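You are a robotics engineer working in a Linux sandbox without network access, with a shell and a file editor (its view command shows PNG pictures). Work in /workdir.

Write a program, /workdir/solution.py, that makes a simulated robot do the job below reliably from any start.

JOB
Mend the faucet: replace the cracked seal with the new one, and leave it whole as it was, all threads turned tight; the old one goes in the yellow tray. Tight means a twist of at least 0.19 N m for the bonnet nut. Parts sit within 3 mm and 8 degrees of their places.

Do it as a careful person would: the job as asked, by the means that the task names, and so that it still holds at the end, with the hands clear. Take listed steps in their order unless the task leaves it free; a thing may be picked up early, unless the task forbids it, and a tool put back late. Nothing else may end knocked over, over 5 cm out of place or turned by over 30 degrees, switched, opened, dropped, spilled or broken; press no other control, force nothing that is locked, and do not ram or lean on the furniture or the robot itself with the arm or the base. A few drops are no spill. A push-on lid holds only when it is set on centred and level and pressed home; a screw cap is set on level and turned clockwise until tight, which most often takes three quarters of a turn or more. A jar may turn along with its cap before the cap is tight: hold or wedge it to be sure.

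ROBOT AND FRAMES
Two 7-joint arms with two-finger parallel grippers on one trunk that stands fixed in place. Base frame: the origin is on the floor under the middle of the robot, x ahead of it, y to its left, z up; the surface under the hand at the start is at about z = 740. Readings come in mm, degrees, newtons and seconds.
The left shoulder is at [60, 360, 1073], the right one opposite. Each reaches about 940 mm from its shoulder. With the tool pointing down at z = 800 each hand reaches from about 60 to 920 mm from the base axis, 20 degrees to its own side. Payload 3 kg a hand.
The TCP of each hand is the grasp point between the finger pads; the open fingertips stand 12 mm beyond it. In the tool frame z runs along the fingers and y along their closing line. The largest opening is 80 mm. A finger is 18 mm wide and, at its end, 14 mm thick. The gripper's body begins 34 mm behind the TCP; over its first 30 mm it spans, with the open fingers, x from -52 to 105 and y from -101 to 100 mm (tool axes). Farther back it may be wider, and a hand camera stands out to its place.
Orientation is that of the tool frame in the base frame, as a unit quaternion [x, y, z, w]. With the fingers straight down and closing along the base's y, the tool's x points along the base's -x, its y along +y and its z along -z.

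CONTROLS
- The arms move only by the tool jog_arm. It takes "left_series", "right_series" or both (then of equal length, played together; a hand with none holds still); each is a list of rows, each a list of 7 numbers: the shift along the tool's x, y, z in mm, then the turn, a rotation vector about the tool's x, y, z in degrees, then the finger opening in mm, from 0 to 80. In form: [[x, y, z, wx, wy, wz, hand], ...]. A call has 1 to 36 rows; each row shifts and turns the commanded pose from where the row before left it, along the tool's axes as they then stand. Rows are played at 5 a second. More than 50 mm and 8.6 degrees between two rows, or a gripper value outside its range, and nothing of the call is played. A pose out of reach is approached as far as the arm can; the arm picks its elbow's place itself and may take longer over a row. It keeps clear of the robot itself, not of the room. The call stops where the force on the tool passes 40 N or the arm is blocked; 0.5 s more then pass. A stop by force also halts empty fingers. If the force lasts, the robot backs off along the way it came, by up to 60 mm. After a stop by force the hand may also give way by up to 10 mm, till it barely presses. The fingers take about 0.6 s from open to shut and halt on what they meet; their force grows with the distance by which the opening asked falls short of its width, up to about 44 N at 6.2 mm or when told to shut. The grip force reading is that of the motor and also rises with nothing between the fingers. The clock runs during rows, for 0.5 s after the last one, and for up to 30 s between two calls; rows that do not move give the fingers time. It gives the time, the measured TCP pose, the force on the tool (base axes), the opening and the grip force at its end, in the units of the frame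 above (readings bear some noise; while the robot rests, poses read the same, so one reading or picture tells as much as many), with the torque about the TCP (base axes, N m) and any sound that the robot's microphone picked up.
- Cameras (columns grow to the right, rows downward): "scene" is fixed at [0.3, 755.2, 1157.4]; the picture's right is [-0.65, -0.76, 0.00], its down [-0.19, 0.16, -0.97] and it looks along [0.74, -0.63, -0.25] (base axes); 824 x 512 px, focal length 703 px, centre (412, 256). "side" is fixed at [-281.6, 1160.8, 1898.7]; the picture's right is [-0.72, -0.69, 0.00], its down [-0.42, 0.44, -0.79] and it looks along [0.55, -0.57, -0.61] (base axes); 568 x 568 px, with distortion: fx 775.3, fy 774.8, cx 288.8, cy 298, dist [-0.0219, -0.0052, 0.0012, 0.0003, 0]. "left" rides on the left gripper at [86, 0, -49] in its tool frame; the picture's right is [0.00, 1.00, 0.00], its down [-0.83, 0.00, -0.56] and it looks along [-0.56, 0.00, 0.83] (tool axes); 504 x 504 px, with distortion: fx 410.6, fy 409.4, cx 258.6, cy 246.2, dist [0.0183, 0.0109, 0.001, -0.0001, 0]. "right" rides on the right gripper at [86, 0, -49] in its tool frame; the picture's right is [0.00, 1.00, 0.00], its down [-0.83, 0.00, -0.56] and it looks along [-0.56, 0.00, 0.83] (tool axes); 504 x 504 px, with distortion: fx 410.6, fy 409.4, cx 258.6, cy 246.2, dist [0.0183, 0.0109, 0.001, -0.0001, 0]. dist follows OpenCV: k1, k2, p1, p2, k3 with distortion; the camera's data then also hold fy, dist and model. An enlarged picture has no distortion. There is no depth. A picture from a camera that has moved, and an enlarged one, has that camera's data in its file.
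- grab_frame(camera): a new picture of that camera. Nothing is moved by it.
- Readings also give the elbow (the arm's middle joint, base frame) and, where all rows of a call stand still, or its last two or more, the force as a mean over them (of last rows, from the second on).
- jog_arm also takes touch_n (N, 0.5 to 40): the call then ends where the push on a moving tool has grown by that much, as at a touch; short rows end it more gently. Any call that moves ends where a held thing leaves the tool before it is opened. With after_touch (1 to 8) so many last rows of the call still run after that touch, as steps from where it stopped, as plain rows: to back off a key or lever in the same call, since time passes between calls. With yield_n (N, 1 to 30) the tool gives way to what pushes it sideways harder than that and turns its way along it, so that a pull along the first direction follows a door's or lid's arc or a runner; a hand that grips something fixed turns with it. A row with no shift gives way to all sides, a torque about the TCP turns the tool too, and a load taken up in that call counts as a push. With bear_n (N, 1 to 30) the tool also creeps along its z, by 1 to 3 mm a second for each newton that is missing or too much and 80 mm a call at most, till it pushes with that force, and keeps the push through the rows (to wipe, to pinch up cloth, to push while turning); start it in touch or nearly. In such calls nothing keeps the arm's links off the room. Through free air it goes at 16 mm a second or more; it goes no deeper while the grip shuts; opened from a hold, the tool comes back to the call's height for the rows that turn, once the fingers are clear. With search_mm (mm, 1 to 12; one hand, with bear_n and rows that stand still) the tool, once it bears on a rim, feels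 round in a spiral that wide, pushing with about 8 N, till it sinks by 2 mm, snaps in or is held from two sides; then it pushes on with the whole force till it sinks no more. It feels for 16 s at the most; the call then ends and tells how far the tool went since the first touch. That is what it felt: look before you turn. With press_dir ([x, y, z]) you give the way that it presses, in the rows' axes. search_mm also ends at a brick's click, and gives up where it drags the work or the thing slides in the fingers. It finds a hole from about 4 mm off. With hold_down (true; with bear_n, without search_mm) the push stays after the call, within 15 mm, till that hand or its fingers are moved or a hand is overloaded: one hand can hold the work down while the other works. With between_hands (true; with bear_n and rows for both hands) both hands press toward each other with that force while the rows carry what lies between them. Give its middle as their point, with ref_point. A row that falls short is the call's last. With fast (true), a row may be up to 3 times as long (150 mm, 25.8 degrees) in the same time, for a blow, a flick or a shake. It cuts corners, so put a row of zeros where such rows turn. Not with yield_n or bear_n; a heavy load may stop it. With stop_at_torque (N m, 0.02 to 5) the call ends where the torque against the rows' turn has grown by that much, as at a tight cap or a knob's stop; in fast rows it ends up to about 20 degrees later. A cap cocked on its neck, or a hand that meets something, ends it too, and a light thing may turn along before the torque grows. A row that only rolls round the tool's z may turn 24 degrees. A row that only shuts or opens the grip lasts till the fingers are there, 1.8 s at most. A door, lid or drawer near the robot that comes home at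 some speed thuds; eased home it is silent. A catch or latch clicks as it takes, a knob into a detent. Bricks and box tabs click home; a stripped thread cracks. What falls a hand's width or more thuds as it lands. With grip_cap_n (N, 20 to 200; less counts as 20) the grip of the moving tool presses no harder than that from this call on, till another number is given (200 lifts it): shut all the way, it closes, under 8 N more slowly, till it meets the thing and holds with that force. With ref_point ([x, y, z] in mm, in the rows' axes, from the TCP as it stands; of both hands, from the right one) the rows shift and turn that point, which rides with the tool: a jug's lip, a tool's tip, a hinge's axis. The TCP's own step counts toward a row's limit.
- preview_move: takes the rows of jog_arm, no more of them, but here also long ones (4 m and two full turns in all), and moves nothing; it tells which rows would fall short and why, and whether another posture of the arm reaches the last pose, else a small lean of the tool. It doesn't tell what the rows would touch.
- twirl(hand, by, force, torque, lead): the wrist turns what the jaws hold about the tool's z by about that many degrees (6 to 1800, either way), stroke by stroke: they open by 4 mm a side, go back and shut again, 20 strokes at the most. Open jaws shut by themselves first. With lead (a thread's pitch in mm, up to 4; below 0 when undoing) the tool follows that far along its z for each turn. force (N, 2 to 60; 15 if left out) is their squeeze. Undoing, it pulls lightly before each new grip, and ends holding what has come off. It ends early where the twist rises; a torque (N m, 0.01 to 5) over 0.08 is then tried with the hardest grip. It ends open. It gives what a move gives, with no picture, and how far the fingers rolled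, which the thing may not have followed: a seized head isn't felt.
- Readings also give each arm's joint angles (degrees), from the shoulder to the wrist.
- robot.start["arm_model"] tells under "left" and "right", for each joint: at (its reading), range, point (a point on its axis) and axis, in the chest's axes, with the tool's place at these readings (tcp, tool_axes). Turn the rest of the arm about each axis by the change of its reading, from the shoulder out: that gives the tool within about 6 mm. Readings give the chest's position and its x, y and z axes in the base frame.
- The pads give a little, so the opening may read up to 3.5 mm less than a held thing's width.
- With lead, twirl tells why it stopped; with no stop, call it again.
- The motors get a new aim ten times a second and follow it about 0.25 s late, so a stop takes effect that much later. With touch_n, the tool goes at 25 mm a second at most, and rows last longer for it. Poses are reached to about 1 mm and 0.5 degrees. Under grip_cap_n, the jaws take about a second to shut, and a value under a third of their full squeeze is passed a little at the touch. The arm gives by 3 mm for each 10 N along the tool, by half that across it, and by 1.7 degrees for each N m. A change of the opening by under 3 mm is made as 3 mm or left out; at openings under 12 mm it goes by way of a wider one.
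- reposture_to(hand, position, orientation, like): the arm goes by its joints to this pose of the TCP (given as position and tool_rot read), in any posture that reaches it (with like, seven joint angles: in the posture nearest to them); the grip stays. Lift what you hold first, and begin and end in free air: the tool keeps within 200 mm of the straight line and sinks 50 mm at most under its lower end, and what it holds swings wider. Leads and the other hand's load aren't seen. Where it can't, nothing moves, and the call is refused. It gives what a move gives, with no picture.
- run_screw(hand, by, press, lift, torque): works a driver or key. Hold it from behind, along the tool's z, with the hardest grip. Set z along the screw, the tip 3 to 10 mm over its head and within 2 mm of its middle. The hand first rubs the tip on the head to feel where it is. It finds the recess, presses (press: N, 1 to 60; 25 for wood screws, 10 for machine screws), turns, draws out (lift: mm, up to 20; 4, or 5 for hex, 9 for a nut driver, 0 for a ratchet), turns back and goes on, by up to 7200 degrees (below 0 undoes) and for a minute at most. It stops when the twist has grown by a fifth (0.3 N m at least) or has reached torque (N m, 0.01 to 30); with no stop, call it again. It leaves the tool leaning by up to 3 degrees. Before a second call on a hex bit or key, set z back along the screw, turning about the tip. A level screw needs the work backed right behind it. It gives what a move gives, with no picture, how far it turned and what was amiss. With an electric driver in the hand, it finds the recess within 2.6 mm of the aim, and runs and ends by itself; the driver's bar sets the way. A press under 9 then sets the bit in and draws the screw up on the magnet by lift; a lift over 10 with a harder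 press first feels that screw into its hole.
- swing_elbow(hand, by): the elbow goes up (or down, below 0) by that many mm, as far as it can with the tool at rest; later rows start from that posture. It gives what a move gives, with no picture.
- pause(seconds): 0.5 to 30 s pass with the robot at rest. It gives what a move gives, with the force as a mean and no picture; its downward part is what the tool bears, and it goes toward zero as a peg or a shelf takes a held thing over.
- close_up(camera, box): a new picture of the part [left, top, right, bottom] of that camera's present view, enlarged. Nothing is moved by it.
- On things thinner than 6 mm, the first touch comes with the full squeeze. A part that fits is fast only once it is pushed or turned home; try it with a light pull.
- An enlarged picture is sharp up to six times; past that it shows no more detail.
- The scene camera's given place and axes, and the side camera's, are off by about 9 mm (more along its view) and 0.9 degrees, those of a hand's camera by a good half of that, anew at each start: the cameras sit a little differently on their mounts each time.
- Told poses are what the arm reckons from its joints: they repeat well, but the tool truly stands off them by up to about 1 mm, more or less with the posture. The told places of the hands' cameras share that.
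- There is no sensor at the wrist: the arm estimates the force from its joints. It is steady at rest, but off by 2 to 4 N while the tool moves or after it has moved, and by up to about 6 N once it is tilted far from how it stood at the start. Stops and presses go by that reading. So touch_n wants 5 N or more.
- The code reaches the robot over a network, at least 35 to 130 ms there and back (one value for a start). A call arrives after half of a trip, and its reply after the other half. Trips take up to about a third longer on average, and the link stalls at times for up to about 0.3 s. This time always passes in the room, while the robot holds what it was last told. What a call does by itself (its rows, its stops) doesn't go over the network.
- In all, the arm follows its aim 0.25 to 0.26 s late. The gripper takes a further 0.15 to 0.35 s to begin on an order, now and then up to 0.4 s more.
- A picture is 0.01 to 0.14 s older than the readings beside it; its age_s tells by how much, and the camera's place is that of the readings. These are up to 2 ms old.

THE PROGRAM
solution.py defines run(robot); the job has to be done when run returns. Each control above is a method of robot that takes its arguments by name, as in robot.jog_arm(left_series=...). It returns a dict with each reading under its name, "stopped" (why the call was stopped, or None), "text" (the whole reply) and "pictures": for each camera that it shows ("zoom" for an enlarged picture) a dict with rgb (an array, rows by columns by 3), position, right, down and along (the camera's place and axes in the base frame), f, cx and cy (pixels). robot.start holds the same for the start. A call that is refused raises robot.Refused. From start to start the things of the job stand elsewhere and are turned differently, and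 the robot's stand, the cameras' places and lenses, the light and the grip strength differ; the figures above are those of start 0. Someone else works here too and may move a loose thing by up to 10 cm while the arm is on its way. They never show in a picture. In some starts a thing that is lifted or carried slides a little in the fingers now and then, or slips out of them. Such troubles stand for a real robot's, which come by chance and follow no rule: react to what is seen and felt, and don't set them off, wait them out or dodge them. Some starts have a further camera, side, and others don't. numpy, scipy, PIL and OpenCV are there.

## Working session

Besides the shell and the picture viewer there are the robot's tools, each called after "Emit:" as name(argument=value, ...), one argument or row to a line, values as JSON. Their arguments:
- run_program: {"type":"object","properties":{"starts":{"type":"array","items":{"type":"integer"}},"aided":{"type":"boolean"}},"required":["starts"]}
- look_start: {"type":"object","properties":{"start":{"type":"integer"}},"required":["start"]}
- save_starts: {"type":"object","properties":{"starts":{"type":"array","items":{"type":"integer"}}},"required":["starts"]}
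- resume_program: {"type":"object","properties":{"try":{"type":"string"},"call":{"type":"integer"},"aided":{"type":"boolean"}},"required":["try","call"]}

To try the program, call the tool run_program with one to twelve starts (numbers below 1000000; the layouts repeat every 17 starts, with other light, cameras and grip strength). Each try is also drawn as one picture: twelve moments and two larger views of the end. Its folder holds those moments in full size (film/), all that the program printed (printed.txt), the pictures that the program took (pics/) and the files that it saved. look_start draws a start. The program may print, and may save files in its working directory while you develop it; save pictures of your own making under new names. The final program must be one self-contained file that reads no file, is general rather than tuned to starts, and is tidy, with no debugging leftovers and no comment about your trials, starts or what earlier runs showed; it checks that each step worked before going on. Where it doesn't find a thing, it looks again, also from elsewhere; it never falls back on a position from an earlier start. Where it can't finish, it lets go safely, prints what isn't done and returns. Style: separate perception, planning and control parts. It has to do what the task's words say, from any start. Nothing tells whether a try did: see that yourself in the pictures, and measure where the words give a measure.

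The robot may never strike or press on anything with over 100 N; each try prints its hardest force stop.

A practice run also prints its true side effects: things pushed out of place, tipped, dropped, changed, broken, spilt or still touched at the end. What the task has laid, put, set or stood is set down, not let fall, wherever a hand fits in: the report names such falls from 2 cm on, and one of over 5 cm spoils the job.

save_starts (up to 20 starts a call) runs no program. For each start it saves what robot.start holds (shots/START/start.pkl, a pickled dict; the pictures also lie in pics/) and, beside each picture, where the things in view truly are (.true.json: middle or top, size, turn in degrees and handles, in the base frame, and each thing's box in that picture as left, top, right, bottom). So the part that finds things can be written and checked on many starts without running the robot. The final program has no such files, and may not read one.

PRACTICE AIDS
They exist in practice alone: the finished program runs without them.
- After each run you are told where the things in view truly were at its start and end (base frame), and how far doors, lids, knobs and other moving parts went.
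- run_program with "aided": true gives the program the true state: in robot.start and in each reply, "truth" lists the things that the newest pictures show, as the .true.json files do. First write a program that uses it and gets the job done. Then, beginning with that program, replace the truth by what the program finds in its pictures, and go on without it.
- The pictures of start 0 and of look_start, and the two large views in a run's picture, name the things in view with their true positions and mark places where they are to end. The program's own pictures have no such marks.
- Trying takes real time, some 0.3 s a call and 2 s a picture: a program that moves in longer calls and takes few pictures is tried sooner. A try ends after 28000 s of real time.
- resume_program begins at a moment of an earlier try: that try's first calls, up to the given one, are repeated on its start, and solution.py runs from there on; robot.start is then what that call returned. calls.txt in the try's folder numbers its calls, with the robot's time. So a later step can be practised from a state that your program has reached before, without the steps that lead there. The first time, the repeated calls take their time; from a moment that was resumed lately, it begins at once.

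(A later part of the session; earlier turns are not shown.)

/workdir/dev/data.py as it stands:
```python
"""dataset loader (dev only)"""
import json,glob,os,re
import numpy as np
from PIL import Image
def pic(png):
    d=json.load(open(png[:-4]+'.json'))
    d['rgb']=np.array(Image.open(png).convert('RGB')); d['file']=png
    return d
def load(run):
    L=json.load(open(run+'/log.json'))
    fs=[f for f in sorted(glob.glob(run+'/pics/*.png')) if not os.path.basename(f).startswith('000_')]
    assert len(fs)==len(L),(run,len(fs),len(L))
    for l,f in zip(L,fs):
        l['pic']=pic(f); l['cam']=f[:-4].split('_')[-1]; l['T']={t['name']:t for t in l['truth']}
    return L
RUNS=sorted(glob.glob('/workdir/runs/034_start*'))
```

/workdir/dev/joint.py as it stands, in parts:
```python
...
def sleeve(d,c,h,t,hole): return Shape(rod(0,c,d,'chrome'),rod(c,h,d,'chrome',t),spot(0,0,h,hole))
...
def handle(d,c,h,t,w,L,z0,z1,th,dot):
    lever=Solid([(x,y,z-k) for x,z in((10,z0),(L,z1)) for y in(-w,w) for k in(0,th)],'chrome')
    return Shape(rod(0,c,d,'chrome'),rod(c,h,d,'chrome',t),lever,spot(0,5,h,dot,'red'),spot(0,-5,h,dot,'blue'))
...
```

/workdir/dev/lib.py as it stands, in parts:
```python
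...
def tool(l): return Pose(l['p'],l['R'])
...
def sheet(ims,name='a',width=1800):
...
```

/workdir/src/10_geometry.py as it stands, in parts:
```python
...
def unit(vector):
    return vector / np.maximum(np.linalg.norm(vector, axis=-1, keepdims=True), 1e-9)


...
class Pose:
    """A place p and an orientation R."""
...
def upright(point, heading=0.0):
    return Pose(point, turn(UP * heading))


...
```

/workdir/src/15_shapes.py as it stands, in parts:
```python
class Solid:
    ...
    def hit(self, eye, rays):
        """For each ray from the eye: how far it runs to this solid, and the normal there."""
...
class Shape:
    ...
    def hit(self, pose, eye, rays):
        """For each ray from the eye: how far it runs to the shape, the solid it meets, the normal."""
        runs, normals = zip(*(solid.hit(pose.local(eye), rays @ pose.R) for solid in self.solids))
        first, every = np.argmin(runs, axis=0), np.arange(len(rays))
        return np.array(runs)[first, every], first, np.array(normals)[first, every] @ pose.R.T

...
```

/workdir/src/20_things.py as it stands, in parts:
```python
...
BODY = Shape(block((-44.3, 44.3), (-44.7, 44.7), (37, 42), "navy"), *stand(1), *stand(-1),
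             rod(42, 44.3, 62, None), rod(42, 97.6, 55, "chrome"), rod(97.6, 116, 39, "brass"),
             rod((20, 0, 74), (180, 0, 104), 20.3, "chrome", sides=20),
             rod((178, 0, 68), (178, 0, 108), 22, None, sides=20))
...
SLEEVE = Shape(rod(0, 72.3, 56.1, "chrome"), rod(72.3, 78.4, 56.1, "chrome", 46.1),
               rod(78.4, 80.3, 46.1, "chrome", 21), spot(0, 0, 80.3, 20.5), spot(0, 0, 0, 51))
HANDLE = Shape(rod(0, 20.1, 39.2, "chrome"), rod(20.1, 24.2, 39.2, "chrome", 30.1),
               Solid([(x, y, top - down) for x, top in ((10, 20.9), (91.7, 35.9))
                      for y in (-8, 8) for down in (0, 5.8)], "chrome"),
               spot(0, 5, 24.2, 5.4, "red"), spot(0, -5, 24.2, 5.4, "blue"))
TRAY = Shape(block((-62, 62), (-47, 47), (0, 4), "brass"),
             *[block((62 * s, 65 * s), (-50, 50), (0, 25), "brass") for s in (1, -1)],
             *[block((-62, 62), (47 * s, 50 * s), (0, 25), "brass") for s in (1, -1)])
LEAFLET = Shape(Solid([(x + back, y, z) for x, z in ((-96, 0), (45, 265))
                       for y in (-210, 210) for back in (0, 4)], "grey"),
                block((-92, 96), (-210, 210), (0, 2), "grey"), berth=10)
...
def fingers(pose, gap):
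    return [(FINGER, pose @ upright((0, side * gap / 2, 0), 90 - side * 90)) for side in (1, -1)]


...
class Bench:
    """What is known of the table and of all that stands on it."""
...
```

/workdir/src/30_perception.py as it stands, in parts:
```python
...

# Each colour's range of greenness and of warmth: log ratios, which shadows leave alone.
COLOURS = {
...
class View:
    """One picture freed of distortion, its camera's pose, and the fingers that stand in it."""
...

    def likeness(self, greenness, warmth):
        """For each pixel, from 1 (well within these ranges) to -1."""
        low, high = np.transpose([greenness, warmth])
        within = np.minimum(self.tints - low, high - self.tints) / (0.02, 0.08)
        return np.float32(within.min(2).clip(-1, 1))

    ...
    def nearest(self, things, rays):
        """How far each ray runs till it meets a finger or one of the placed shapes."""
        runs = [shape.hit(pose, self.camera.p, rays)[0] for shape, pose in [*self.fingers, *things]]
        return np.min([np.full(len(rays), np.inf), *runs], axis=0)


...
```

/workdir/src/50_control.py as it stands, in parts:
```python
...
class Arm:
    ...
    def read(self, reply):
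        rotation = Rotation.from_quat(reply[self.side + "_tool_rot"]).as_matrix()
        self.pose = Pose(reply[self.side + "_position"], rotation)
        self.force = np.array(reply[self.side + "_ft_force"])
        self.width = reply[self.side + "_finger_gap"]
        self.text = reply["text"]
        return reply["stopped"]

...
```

View /workdir/v/a.png

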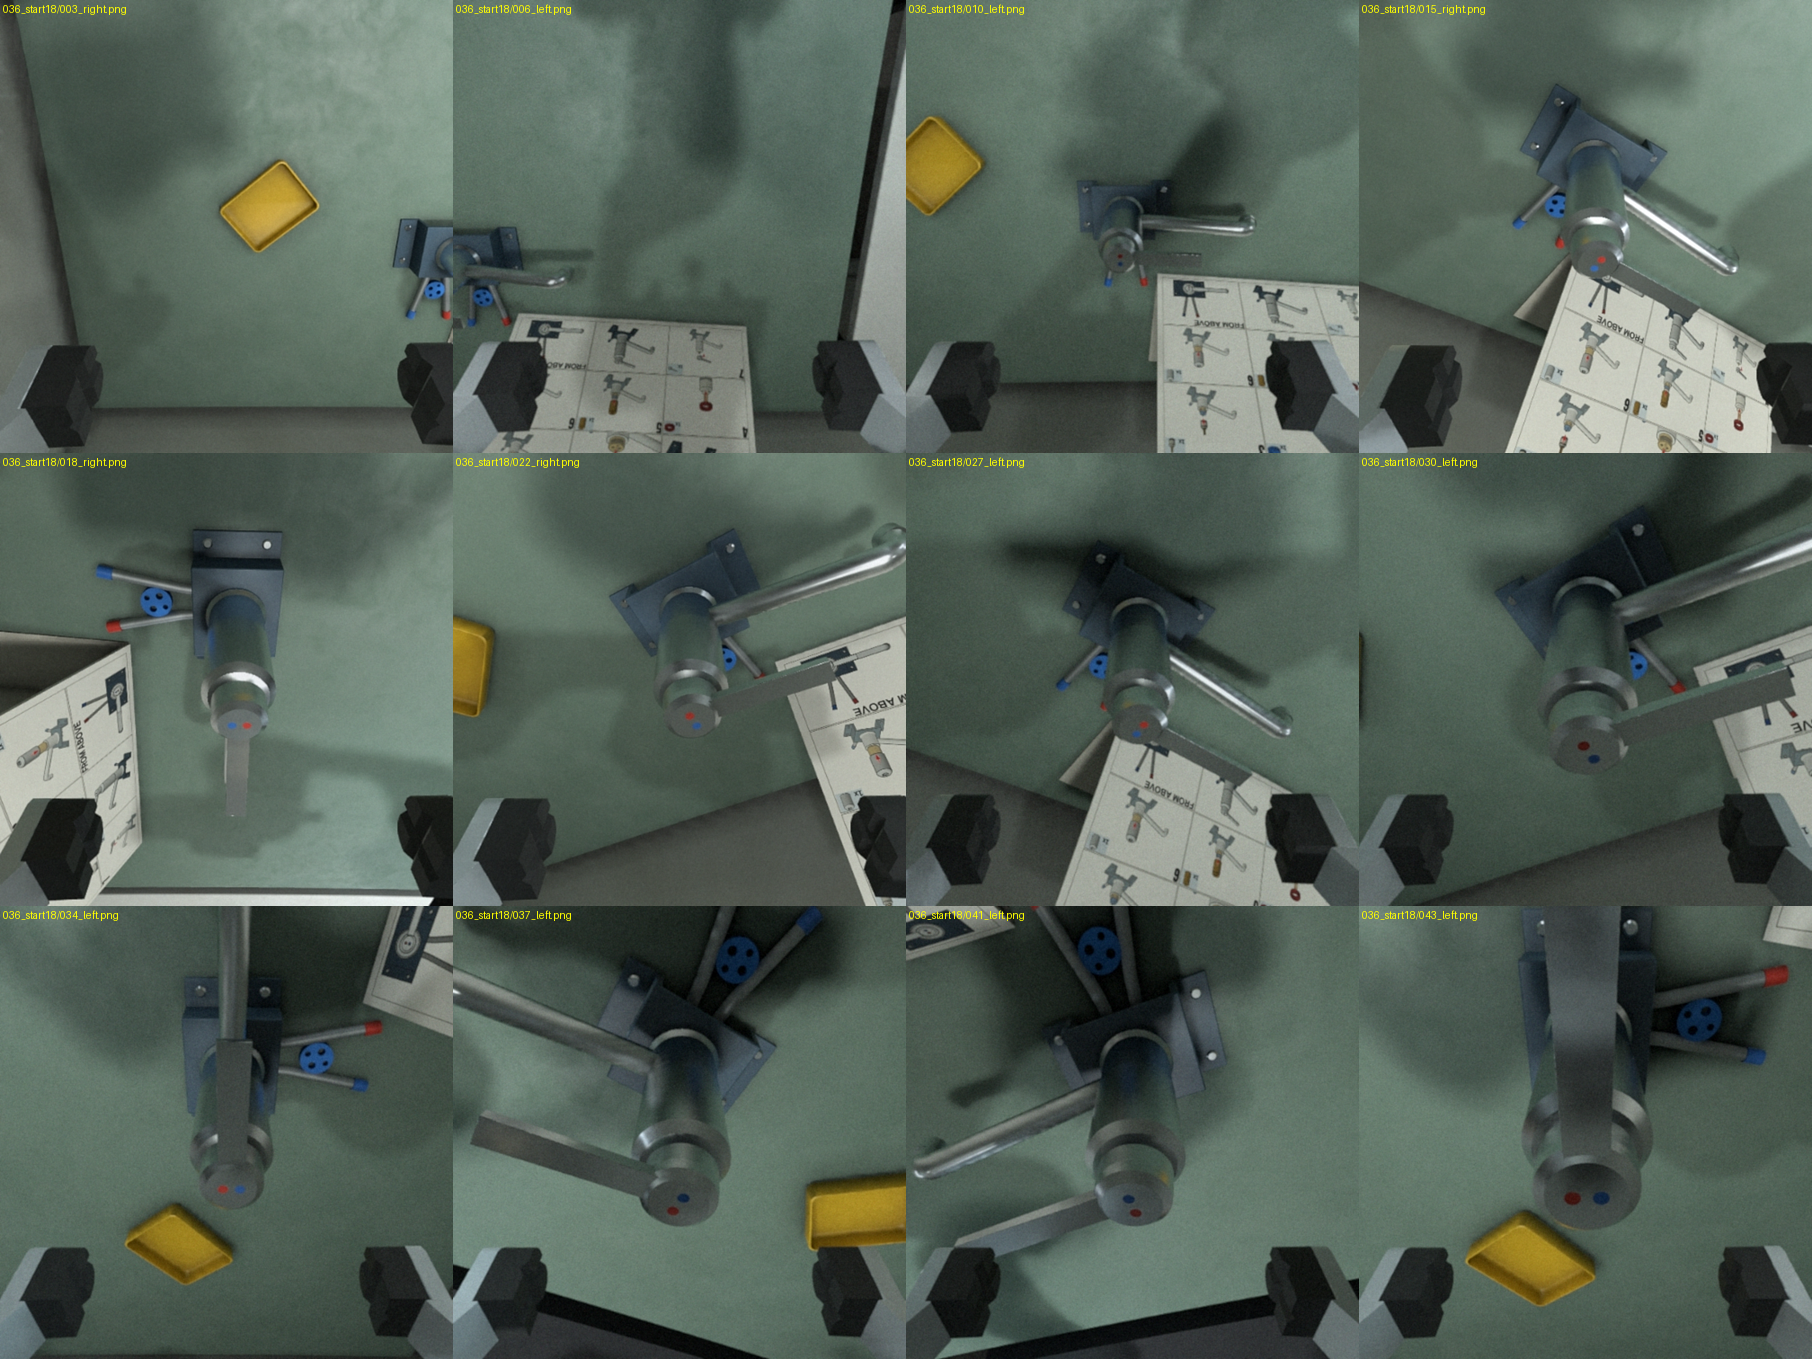

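```bash
cd /workdir; cat > dev/t_col2.py <<'E'
from lib import *
B=Bench()
def truth_things(T):
    F=np.array([*T['trim sleeve']['centre'][:2],740.]); f=upright(F,90)
    out=[(BODY,f),(SLEEVE,f@B.sleeve.seat),(HANDLE,f@B.handle.seat)]
    if 'new seal' in T: out.append((B.new_seal.shape,upright([*T['new seal']['centre'][:2],740],T['new seal']['yaw'])))
    if 'scrap' in T: out.append((TRAY,upright([*T['scrap']['top'][:2],740],T['scrap']['yaw'])))
    if 'faucet leaflet' in T: out.append((LEAFLET,upright([*T['faucet leaflet']['centre'][:2],740],T['faucet leaflet']['yaw']+90)))
    return out
if __name__=='__main__':
  for r in sorted(glob.glob('/workdir/runs/036_*')):
    L=load(r); T={}
    for l in L: T.update(l['T'])
    things=truth_things(T)
    for cam in ('left','right'):
        ls=[l for l in L if l['cam']==cam]
        acc={}
        meds=[]
        for l in ls[:4]:
            v=View(l['pic'],fingers=fingers(tool(l),l['gap']))
            meds.append(np.median(v.tints.reshape(-1,2),axis=0))
            g=np.stack(np.meshgrid(np.arange(8,496,6),np.arange(8,496,6)),-1).reshape(-1,2)
            rays=unit(np.c_[(g-v.centre)/v.focus,np.ones(len(g))])@v.camera.R.T
            best=v.nearest([],rays); col=np.array(['x' if np.isfinite(b) else 'table' for b in best],object)
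            for s,p in things:
                run,k,n=s.hit(p,v.camera.p,rays); m=run<best
                for i in np.flatnonzero(m): col[i]=(s.solids[k[i]].colour or 'x')+('L' if s is LEAFLET else '')
                best=np.minimum(best,run)
            for c in set(col): acc.setdefault(c,[]).append(v.tints[g[col==c,1],g[col==c,0]])
        m=meds[0]
        print(r[-7:],cam,'med',np.array(meds).round(2).tolist().__repr__()[:0],m,' '.join(f"{c}:{np.median(np.vstack(acc[c]),axis=0)-m}" for c in ('table','greyL','chrome','navy','blue','brass') if c in acc))
E
cd dev; python3 t_col2.py
```

```text
start18 left med  [ 0.14 -0.07] table:[0.01 0.  ] greyL:[-0.09  0.1 ] chrome:[-0.05  0.  ] navy:[-0.05 -0.26] blue:[-0.08 -0.7 ] brass:[0.34 1.41]
start18 right med  [ 0.13 -0.05] table:[ 0. -0.] greyL:[-0.1   0.09] chrome:[-0.06  0.  ] navy:[-0.08 -0.25] blue:[-0.04 -0.79] brass:[0.29 1.27]
_start2 left med  [0.12 0.03] table:[ 0.01 -0.01] greyL:[-0.09  0.09] chrome:[-0.05 -0.  ] navy:[-0.06 -0.25] blue:[-0.01 -0.4 ] brass:[0.33 1.33]
_start2 right med  [0.11 0.14] table:[ 0.   -0.01] greyL:[-0.09  0.08] chrome:[-0.06 -0.02] navy:[-0.08 -0.27] blue:[-0.02 -0.66] brass:[0.31 1.27]
start21 left med  [0.09 0.06] table:[ 0.02 -0.03] greyL:[-0.07  0.07] chrome:[-0.03  0.  ] navy:[-0.05 -0.26] blue:[-0.03 -0.96] brass:[0.32 1.3 ]
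start21 right med  [0.1  0.08] table:[ 0.   -0.01] greyL:[-0.09  0.09] chrome:[-0.06  0.01] navy:[-0.08 -0.25] blue:[-0.06 -0.87] brass:[0.26 1.21]
start24 left med  [0.15 0.02] table:[ 0. -0.] greyL:[-0.09  0.11] chrome:[-0.06  0.04] navy:[-0.07 -0.26] blue:[-0.05 -1.13] brass:[0.37 1.5 ]
start24 right med  [ 0.16 -0.01] table:[ 0.   -0.01] greyL:[-0.1  0.1] chrome:[-0.06  0.  ] navy:[-0.09 -0.27] blue:[-0.05 -1.1 ] brass:[0.37 1.49]
start25 left med  [0.12 0.01] table:[ 0.01 -0.  ] greyL:[-0.09  0.1 ] chrome:[-0.05 -0.01] navy:[-0.05 -0.28] blue:[-0.04 -1.04] brass:[0.34 1.38]
start25 right med  [0.12 0.02] table:[ 0.01 -0.01] greyL:[-0.09  0.09] chrome:[-0.05 -0.03] navy:[-0.08 -0.27] blue:[-0.04 -1.02] brass:[0.32 1.34]
start26 left med  [0.12 0.11] table:[ 0.01 -0.03] greyL:[-0.08  0.07] chrome:[-0.01 -0.02] navy:[-0.05 -0.23] blue:[-0.02 -0.13] brass:[0.36 1.37]
start26 right med  [0.13 0.03] table:[ 0.   -0.01] greyL:[-0.09  0.09] chrome:[-0.05 -0.  ] navy:[-0.08 -0.27] blue:[-0.04 -0.99] brass:[0.36 1.42]
start28 left med  [0.12 0.01] table:[0.01 0.  ] greyL:[-0.09  0.1 ] chrome:[-0.04 -0.  ] navy:[-0.05 -0.26] blue:[-0.06 -0.98] brass:[0.37 1.48]
start28 right med  [0.13 0.02] table:[ 0.01 -0.  ] greyL:[-0.09  0.09] chrome:[-0.03 -0.02] navy:[-0.07 -0.27] blue:[-0.04 -0.36] brass:[0.33 1.39]
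start29 left med  [0.11 0.03] table:[ 0.01 -0.02] greyL:[-0.08  0.09] chrome:[-0.04 -0.02] navy:[-0.05 -0.26] blue:[-0.02 -0.92] brass:[0.28 1.23]
start29 right med  [0.12 0.03] table:[ 0.   -0.01] greyL:[-0.1   0.09] chrome:[-0.05 -0.02] navy:[-0.08 -0.26] blue:[-0.02 -0.37] brass:[0.25 1.21]
start30 left med  [ 0.12 -0.02] table:[ 0.01 -0.01] greyL:[-0.08  0.09] chrome:[-0.04 -0.  ] navy:[-0.05 -0.27] blue:[-0.03 -1.12] brass:[0.34 1.35]
start30 right med  [0.11 0.05] table:[ 0.01 -0.01] greyL:[-0.09  0.09] chrome:[-0.05 -0.01] navy:[-0.08 -0.26] blue:[-0.03 -1.1 ] brass:[0.32 1.35]
start31 left med  [0.1  0.05] table:[ 0.01 -0.02] greyL:[-0.08  0.1 ] chrome:[-0.04 -0.03] navy:[-0.05 -0.3 ] blue:[-0.02 -1.05] brass:[0.36 1.35]
start31 right med  [0.09 0.11] table:[ 0.02 -0.03] greyL:[-0.08  0.07] chrome:[-0.04 -0.05] navy:[-0.07 -0.25] blue:[-0.03 -1.  ] brass:[0.37 1.33]
start32 left med  [0.11 0.05] table:[ 0.01 -0.  ] greyL:[-0.09  0.1 ] chrome:[-0.05 -0.02] navy:[-0.06 -0.27] blue:[-0.06 -0.92] brass:[0.37 1.48]
start32 right med  [0.11 0.09] table:[ 0.01 -0.01] greyL:[-0.09  0.08] chrome:[-0.05 -0.03] navy:[-0.08 -0.26] blue:[-0.06 -1.06] brass:[0.35 1.38]
start33 left med  [0.12 0.05] table:[ 0.01 -0.02] greyL:[-0.08  0.08] chrome:[-0.04  0.01] navy:[-0.04 -0.23] blue:[-0.04 -0.89] brass:[0.34 1.39]
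start33 right med  [0.12 0.1 ] table:[ 0.01 -0.01] greyL:[-0.09  0.09] chrome:[-0.05 -0.01] navy:[-0.08 -0.26] blue:[-0.02 -1.1 ] brass:[0.3  1.29]
```

```bash
cd /workdir; python3 - <<'E'
import re
s=open('src/30_perception.py').read()
a=s.index("# Each colour's range"); b=s.index("    def likeness")
s=s[:a]+'''# Each colour's range of greenness and of warmth, as log ratios counted from the table's own.
COLOURS = {
    "table": ((-0.045, 0.2), (-0.2, 0.25)),
    "grey": ((-0.25, -0.05), (-0.17, 0.33)),
    "navy": ((-0.25, 0.0), (-0.7, -0.13)),
    "blue": ((-0.3, 0.4), (-4.0, -0.55)),
    "red": ((-3.0, -0.35), (0.4, 4.0)),
    "brown": ((-0.25, 0.03), (0.3, 1.1)),
    "brass": ((0.06, 2.0), (0.5, 4.0)),
}
SHADES = {**{name: name for name in COLOURS}, "chrome": "grey"}


class Camera:
    """A hand's camera: how it sits off its told place, and the tint in which it shows the table."""

    def __init__(self):
        self.mount, self.cast = Pose(), None

    def balance(self, tints):
        """Takes the cast out of a picture's tints; the first picture has to show mostly table."""
        if self.cast is None:
            pixels = tints.reshape(-1, 2)
            self.cast = np.median(pixels[pixels[:, 0] > np.percentile(pixels[:, 0], 30)], axis=0)
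        return tints - self.cast


class View:
    """One picture freed of distortion, its camera's pose, and the fingers that stand in it."""

    def __init__(self, picture, camera, fingers=()):
        self.focus = np.array([picture["f"], picture.get("fy", picture["f"])])
        self.centre = np.array([picture["cx"], picture["cy"]])
        axes = np.transpose([picture["right"], picture["down"], picture["along"]])
        self.told = Pose(picture["position"], Rotation.from_matrix(axes).as_matrix())
        self.camera, self.fingers = self.told @ camera.mount, list(fingers)
        lens = np.eye(3)
        lens[[0, 1], [0, 1]], lens[:2, 2] = self.focus, self.centre
        rgb = cv2.undistort(np.float32(picture["rgb"]), lens, np.array(picture.get("dist", [0.0] * 5)))
        self.size = np.array(rgb.shape[1::-1])
        self.image = cv2.GaussianBlur(np.log(rgb + 30), (0, 0), 0.8)
        red, green, blue = cv2.split(np.log(cv2.GaussianBlur(rgb, (0, 0), 1.5) + 4))
        self.tints = camera.balance(np.dstack([green - (red + blue) / 2, red - blue]))
        self.colours = {name: self.likeness(*ranges) for name, ranges in COLOURS.items()}

'''+s[b:]
open('src/30_perception.py','w').write(s)
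E
cat > dev/t_cls.py <<'E'
from lib import *
PAL=dict(table=(0,110,0),grey=(200,200,200),navy=(60,60,160),blue=(0,120,255),red=(255,0,0),brown=(150,80,30),brass=(255,220,0))
def cls(v):
    st=np.array([v.colours[c] for c in COLOURS]); im=np.array([PAL[c] for c in COLOURS])[st.argmax(0)]*st.max(0).clip(0)[...,None]
    return Image.fromarray(im.astype(np.uint8))
if __name__=='__main__':
    ims=[]
    for r in sys.argv[1:]:
        L=load(r); C=dict(left=Camera(),right=Camera())
        vs=[View(l['pic'],C[l['cam']]) for l in L]
        idx=[0,1,2,len(L)-1] if '036' in r else [i for i,l in enumerate(L) if l['tag'] in('hover cracked seal','parked faucet cartridge','parked trim sleeve','parked faucet handle')][:4]
        for i in idx: ims+= [cls(vs[i]).resize((300,300))]
        for i in idx[2:]: ims+= [Image.fromarray(L[i]['pic']['rgb']).resize((300,300))]
    sheet(ims)
E
cd dev; python3 t_cls.py ../runs/036_start{18,21,31} ../runs/034_start{2,8}
```

```text
Traceback (most recent call last):
  File "/workdir/dev/t_cls.py", line 10, in <module>
    vs=[View(l['pic'],C[l['cam']]) for l in L]
                      ~^^^^^^^^^^
KeyError: 'scene'
```

View /workdir/v/a.png

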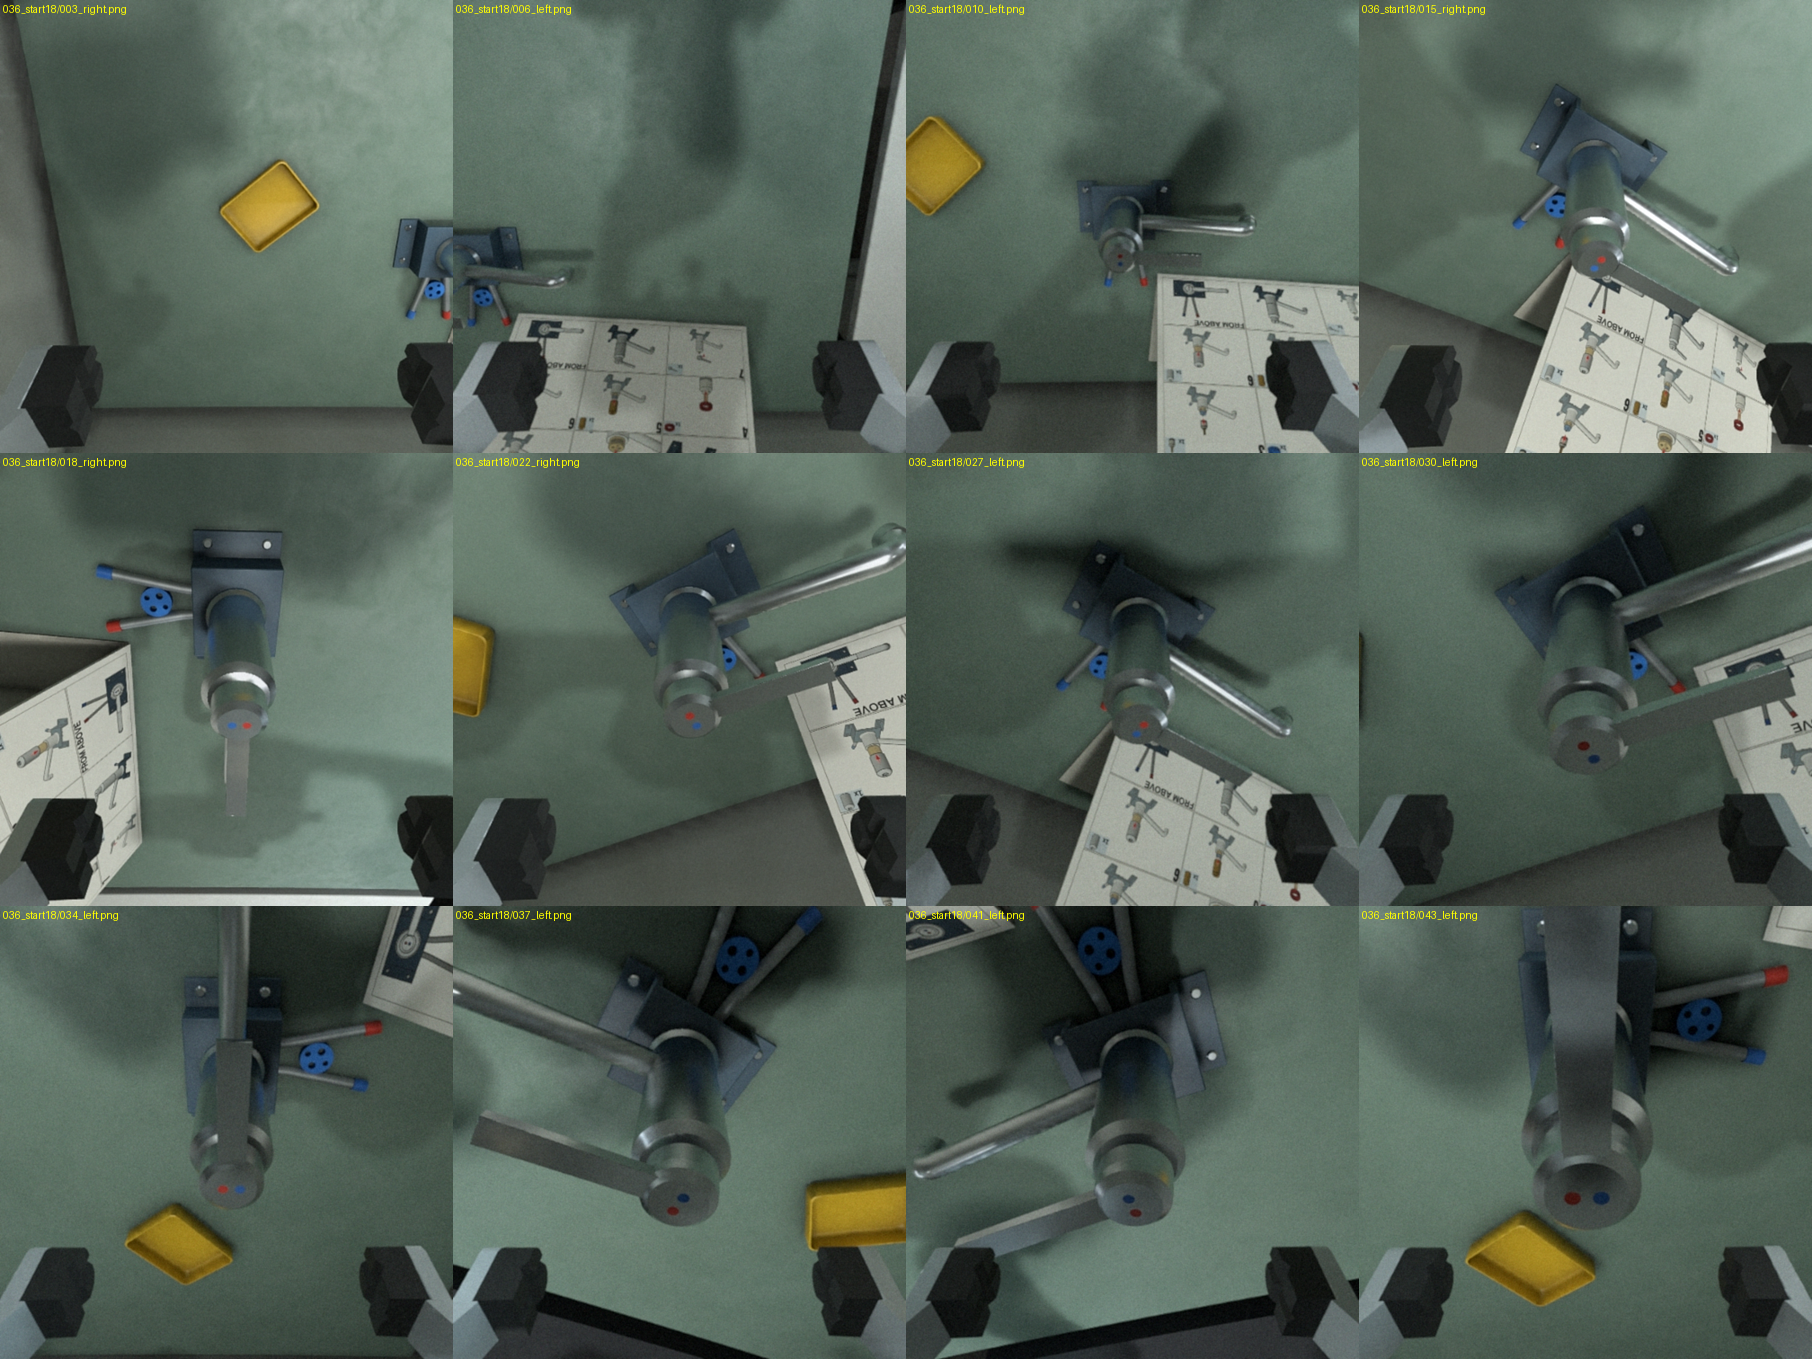

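```bash
cd /workdir/dev; sed -i "s/L=load(r); C=/L=[l for l in load(r) if l['cam'] in ('left','right')]; C=/" t_cls.py; python3 t_cls.py ../runs/036_start{18,21,31} ../runs/034_start{2,8}
```

```text
(no output)
```

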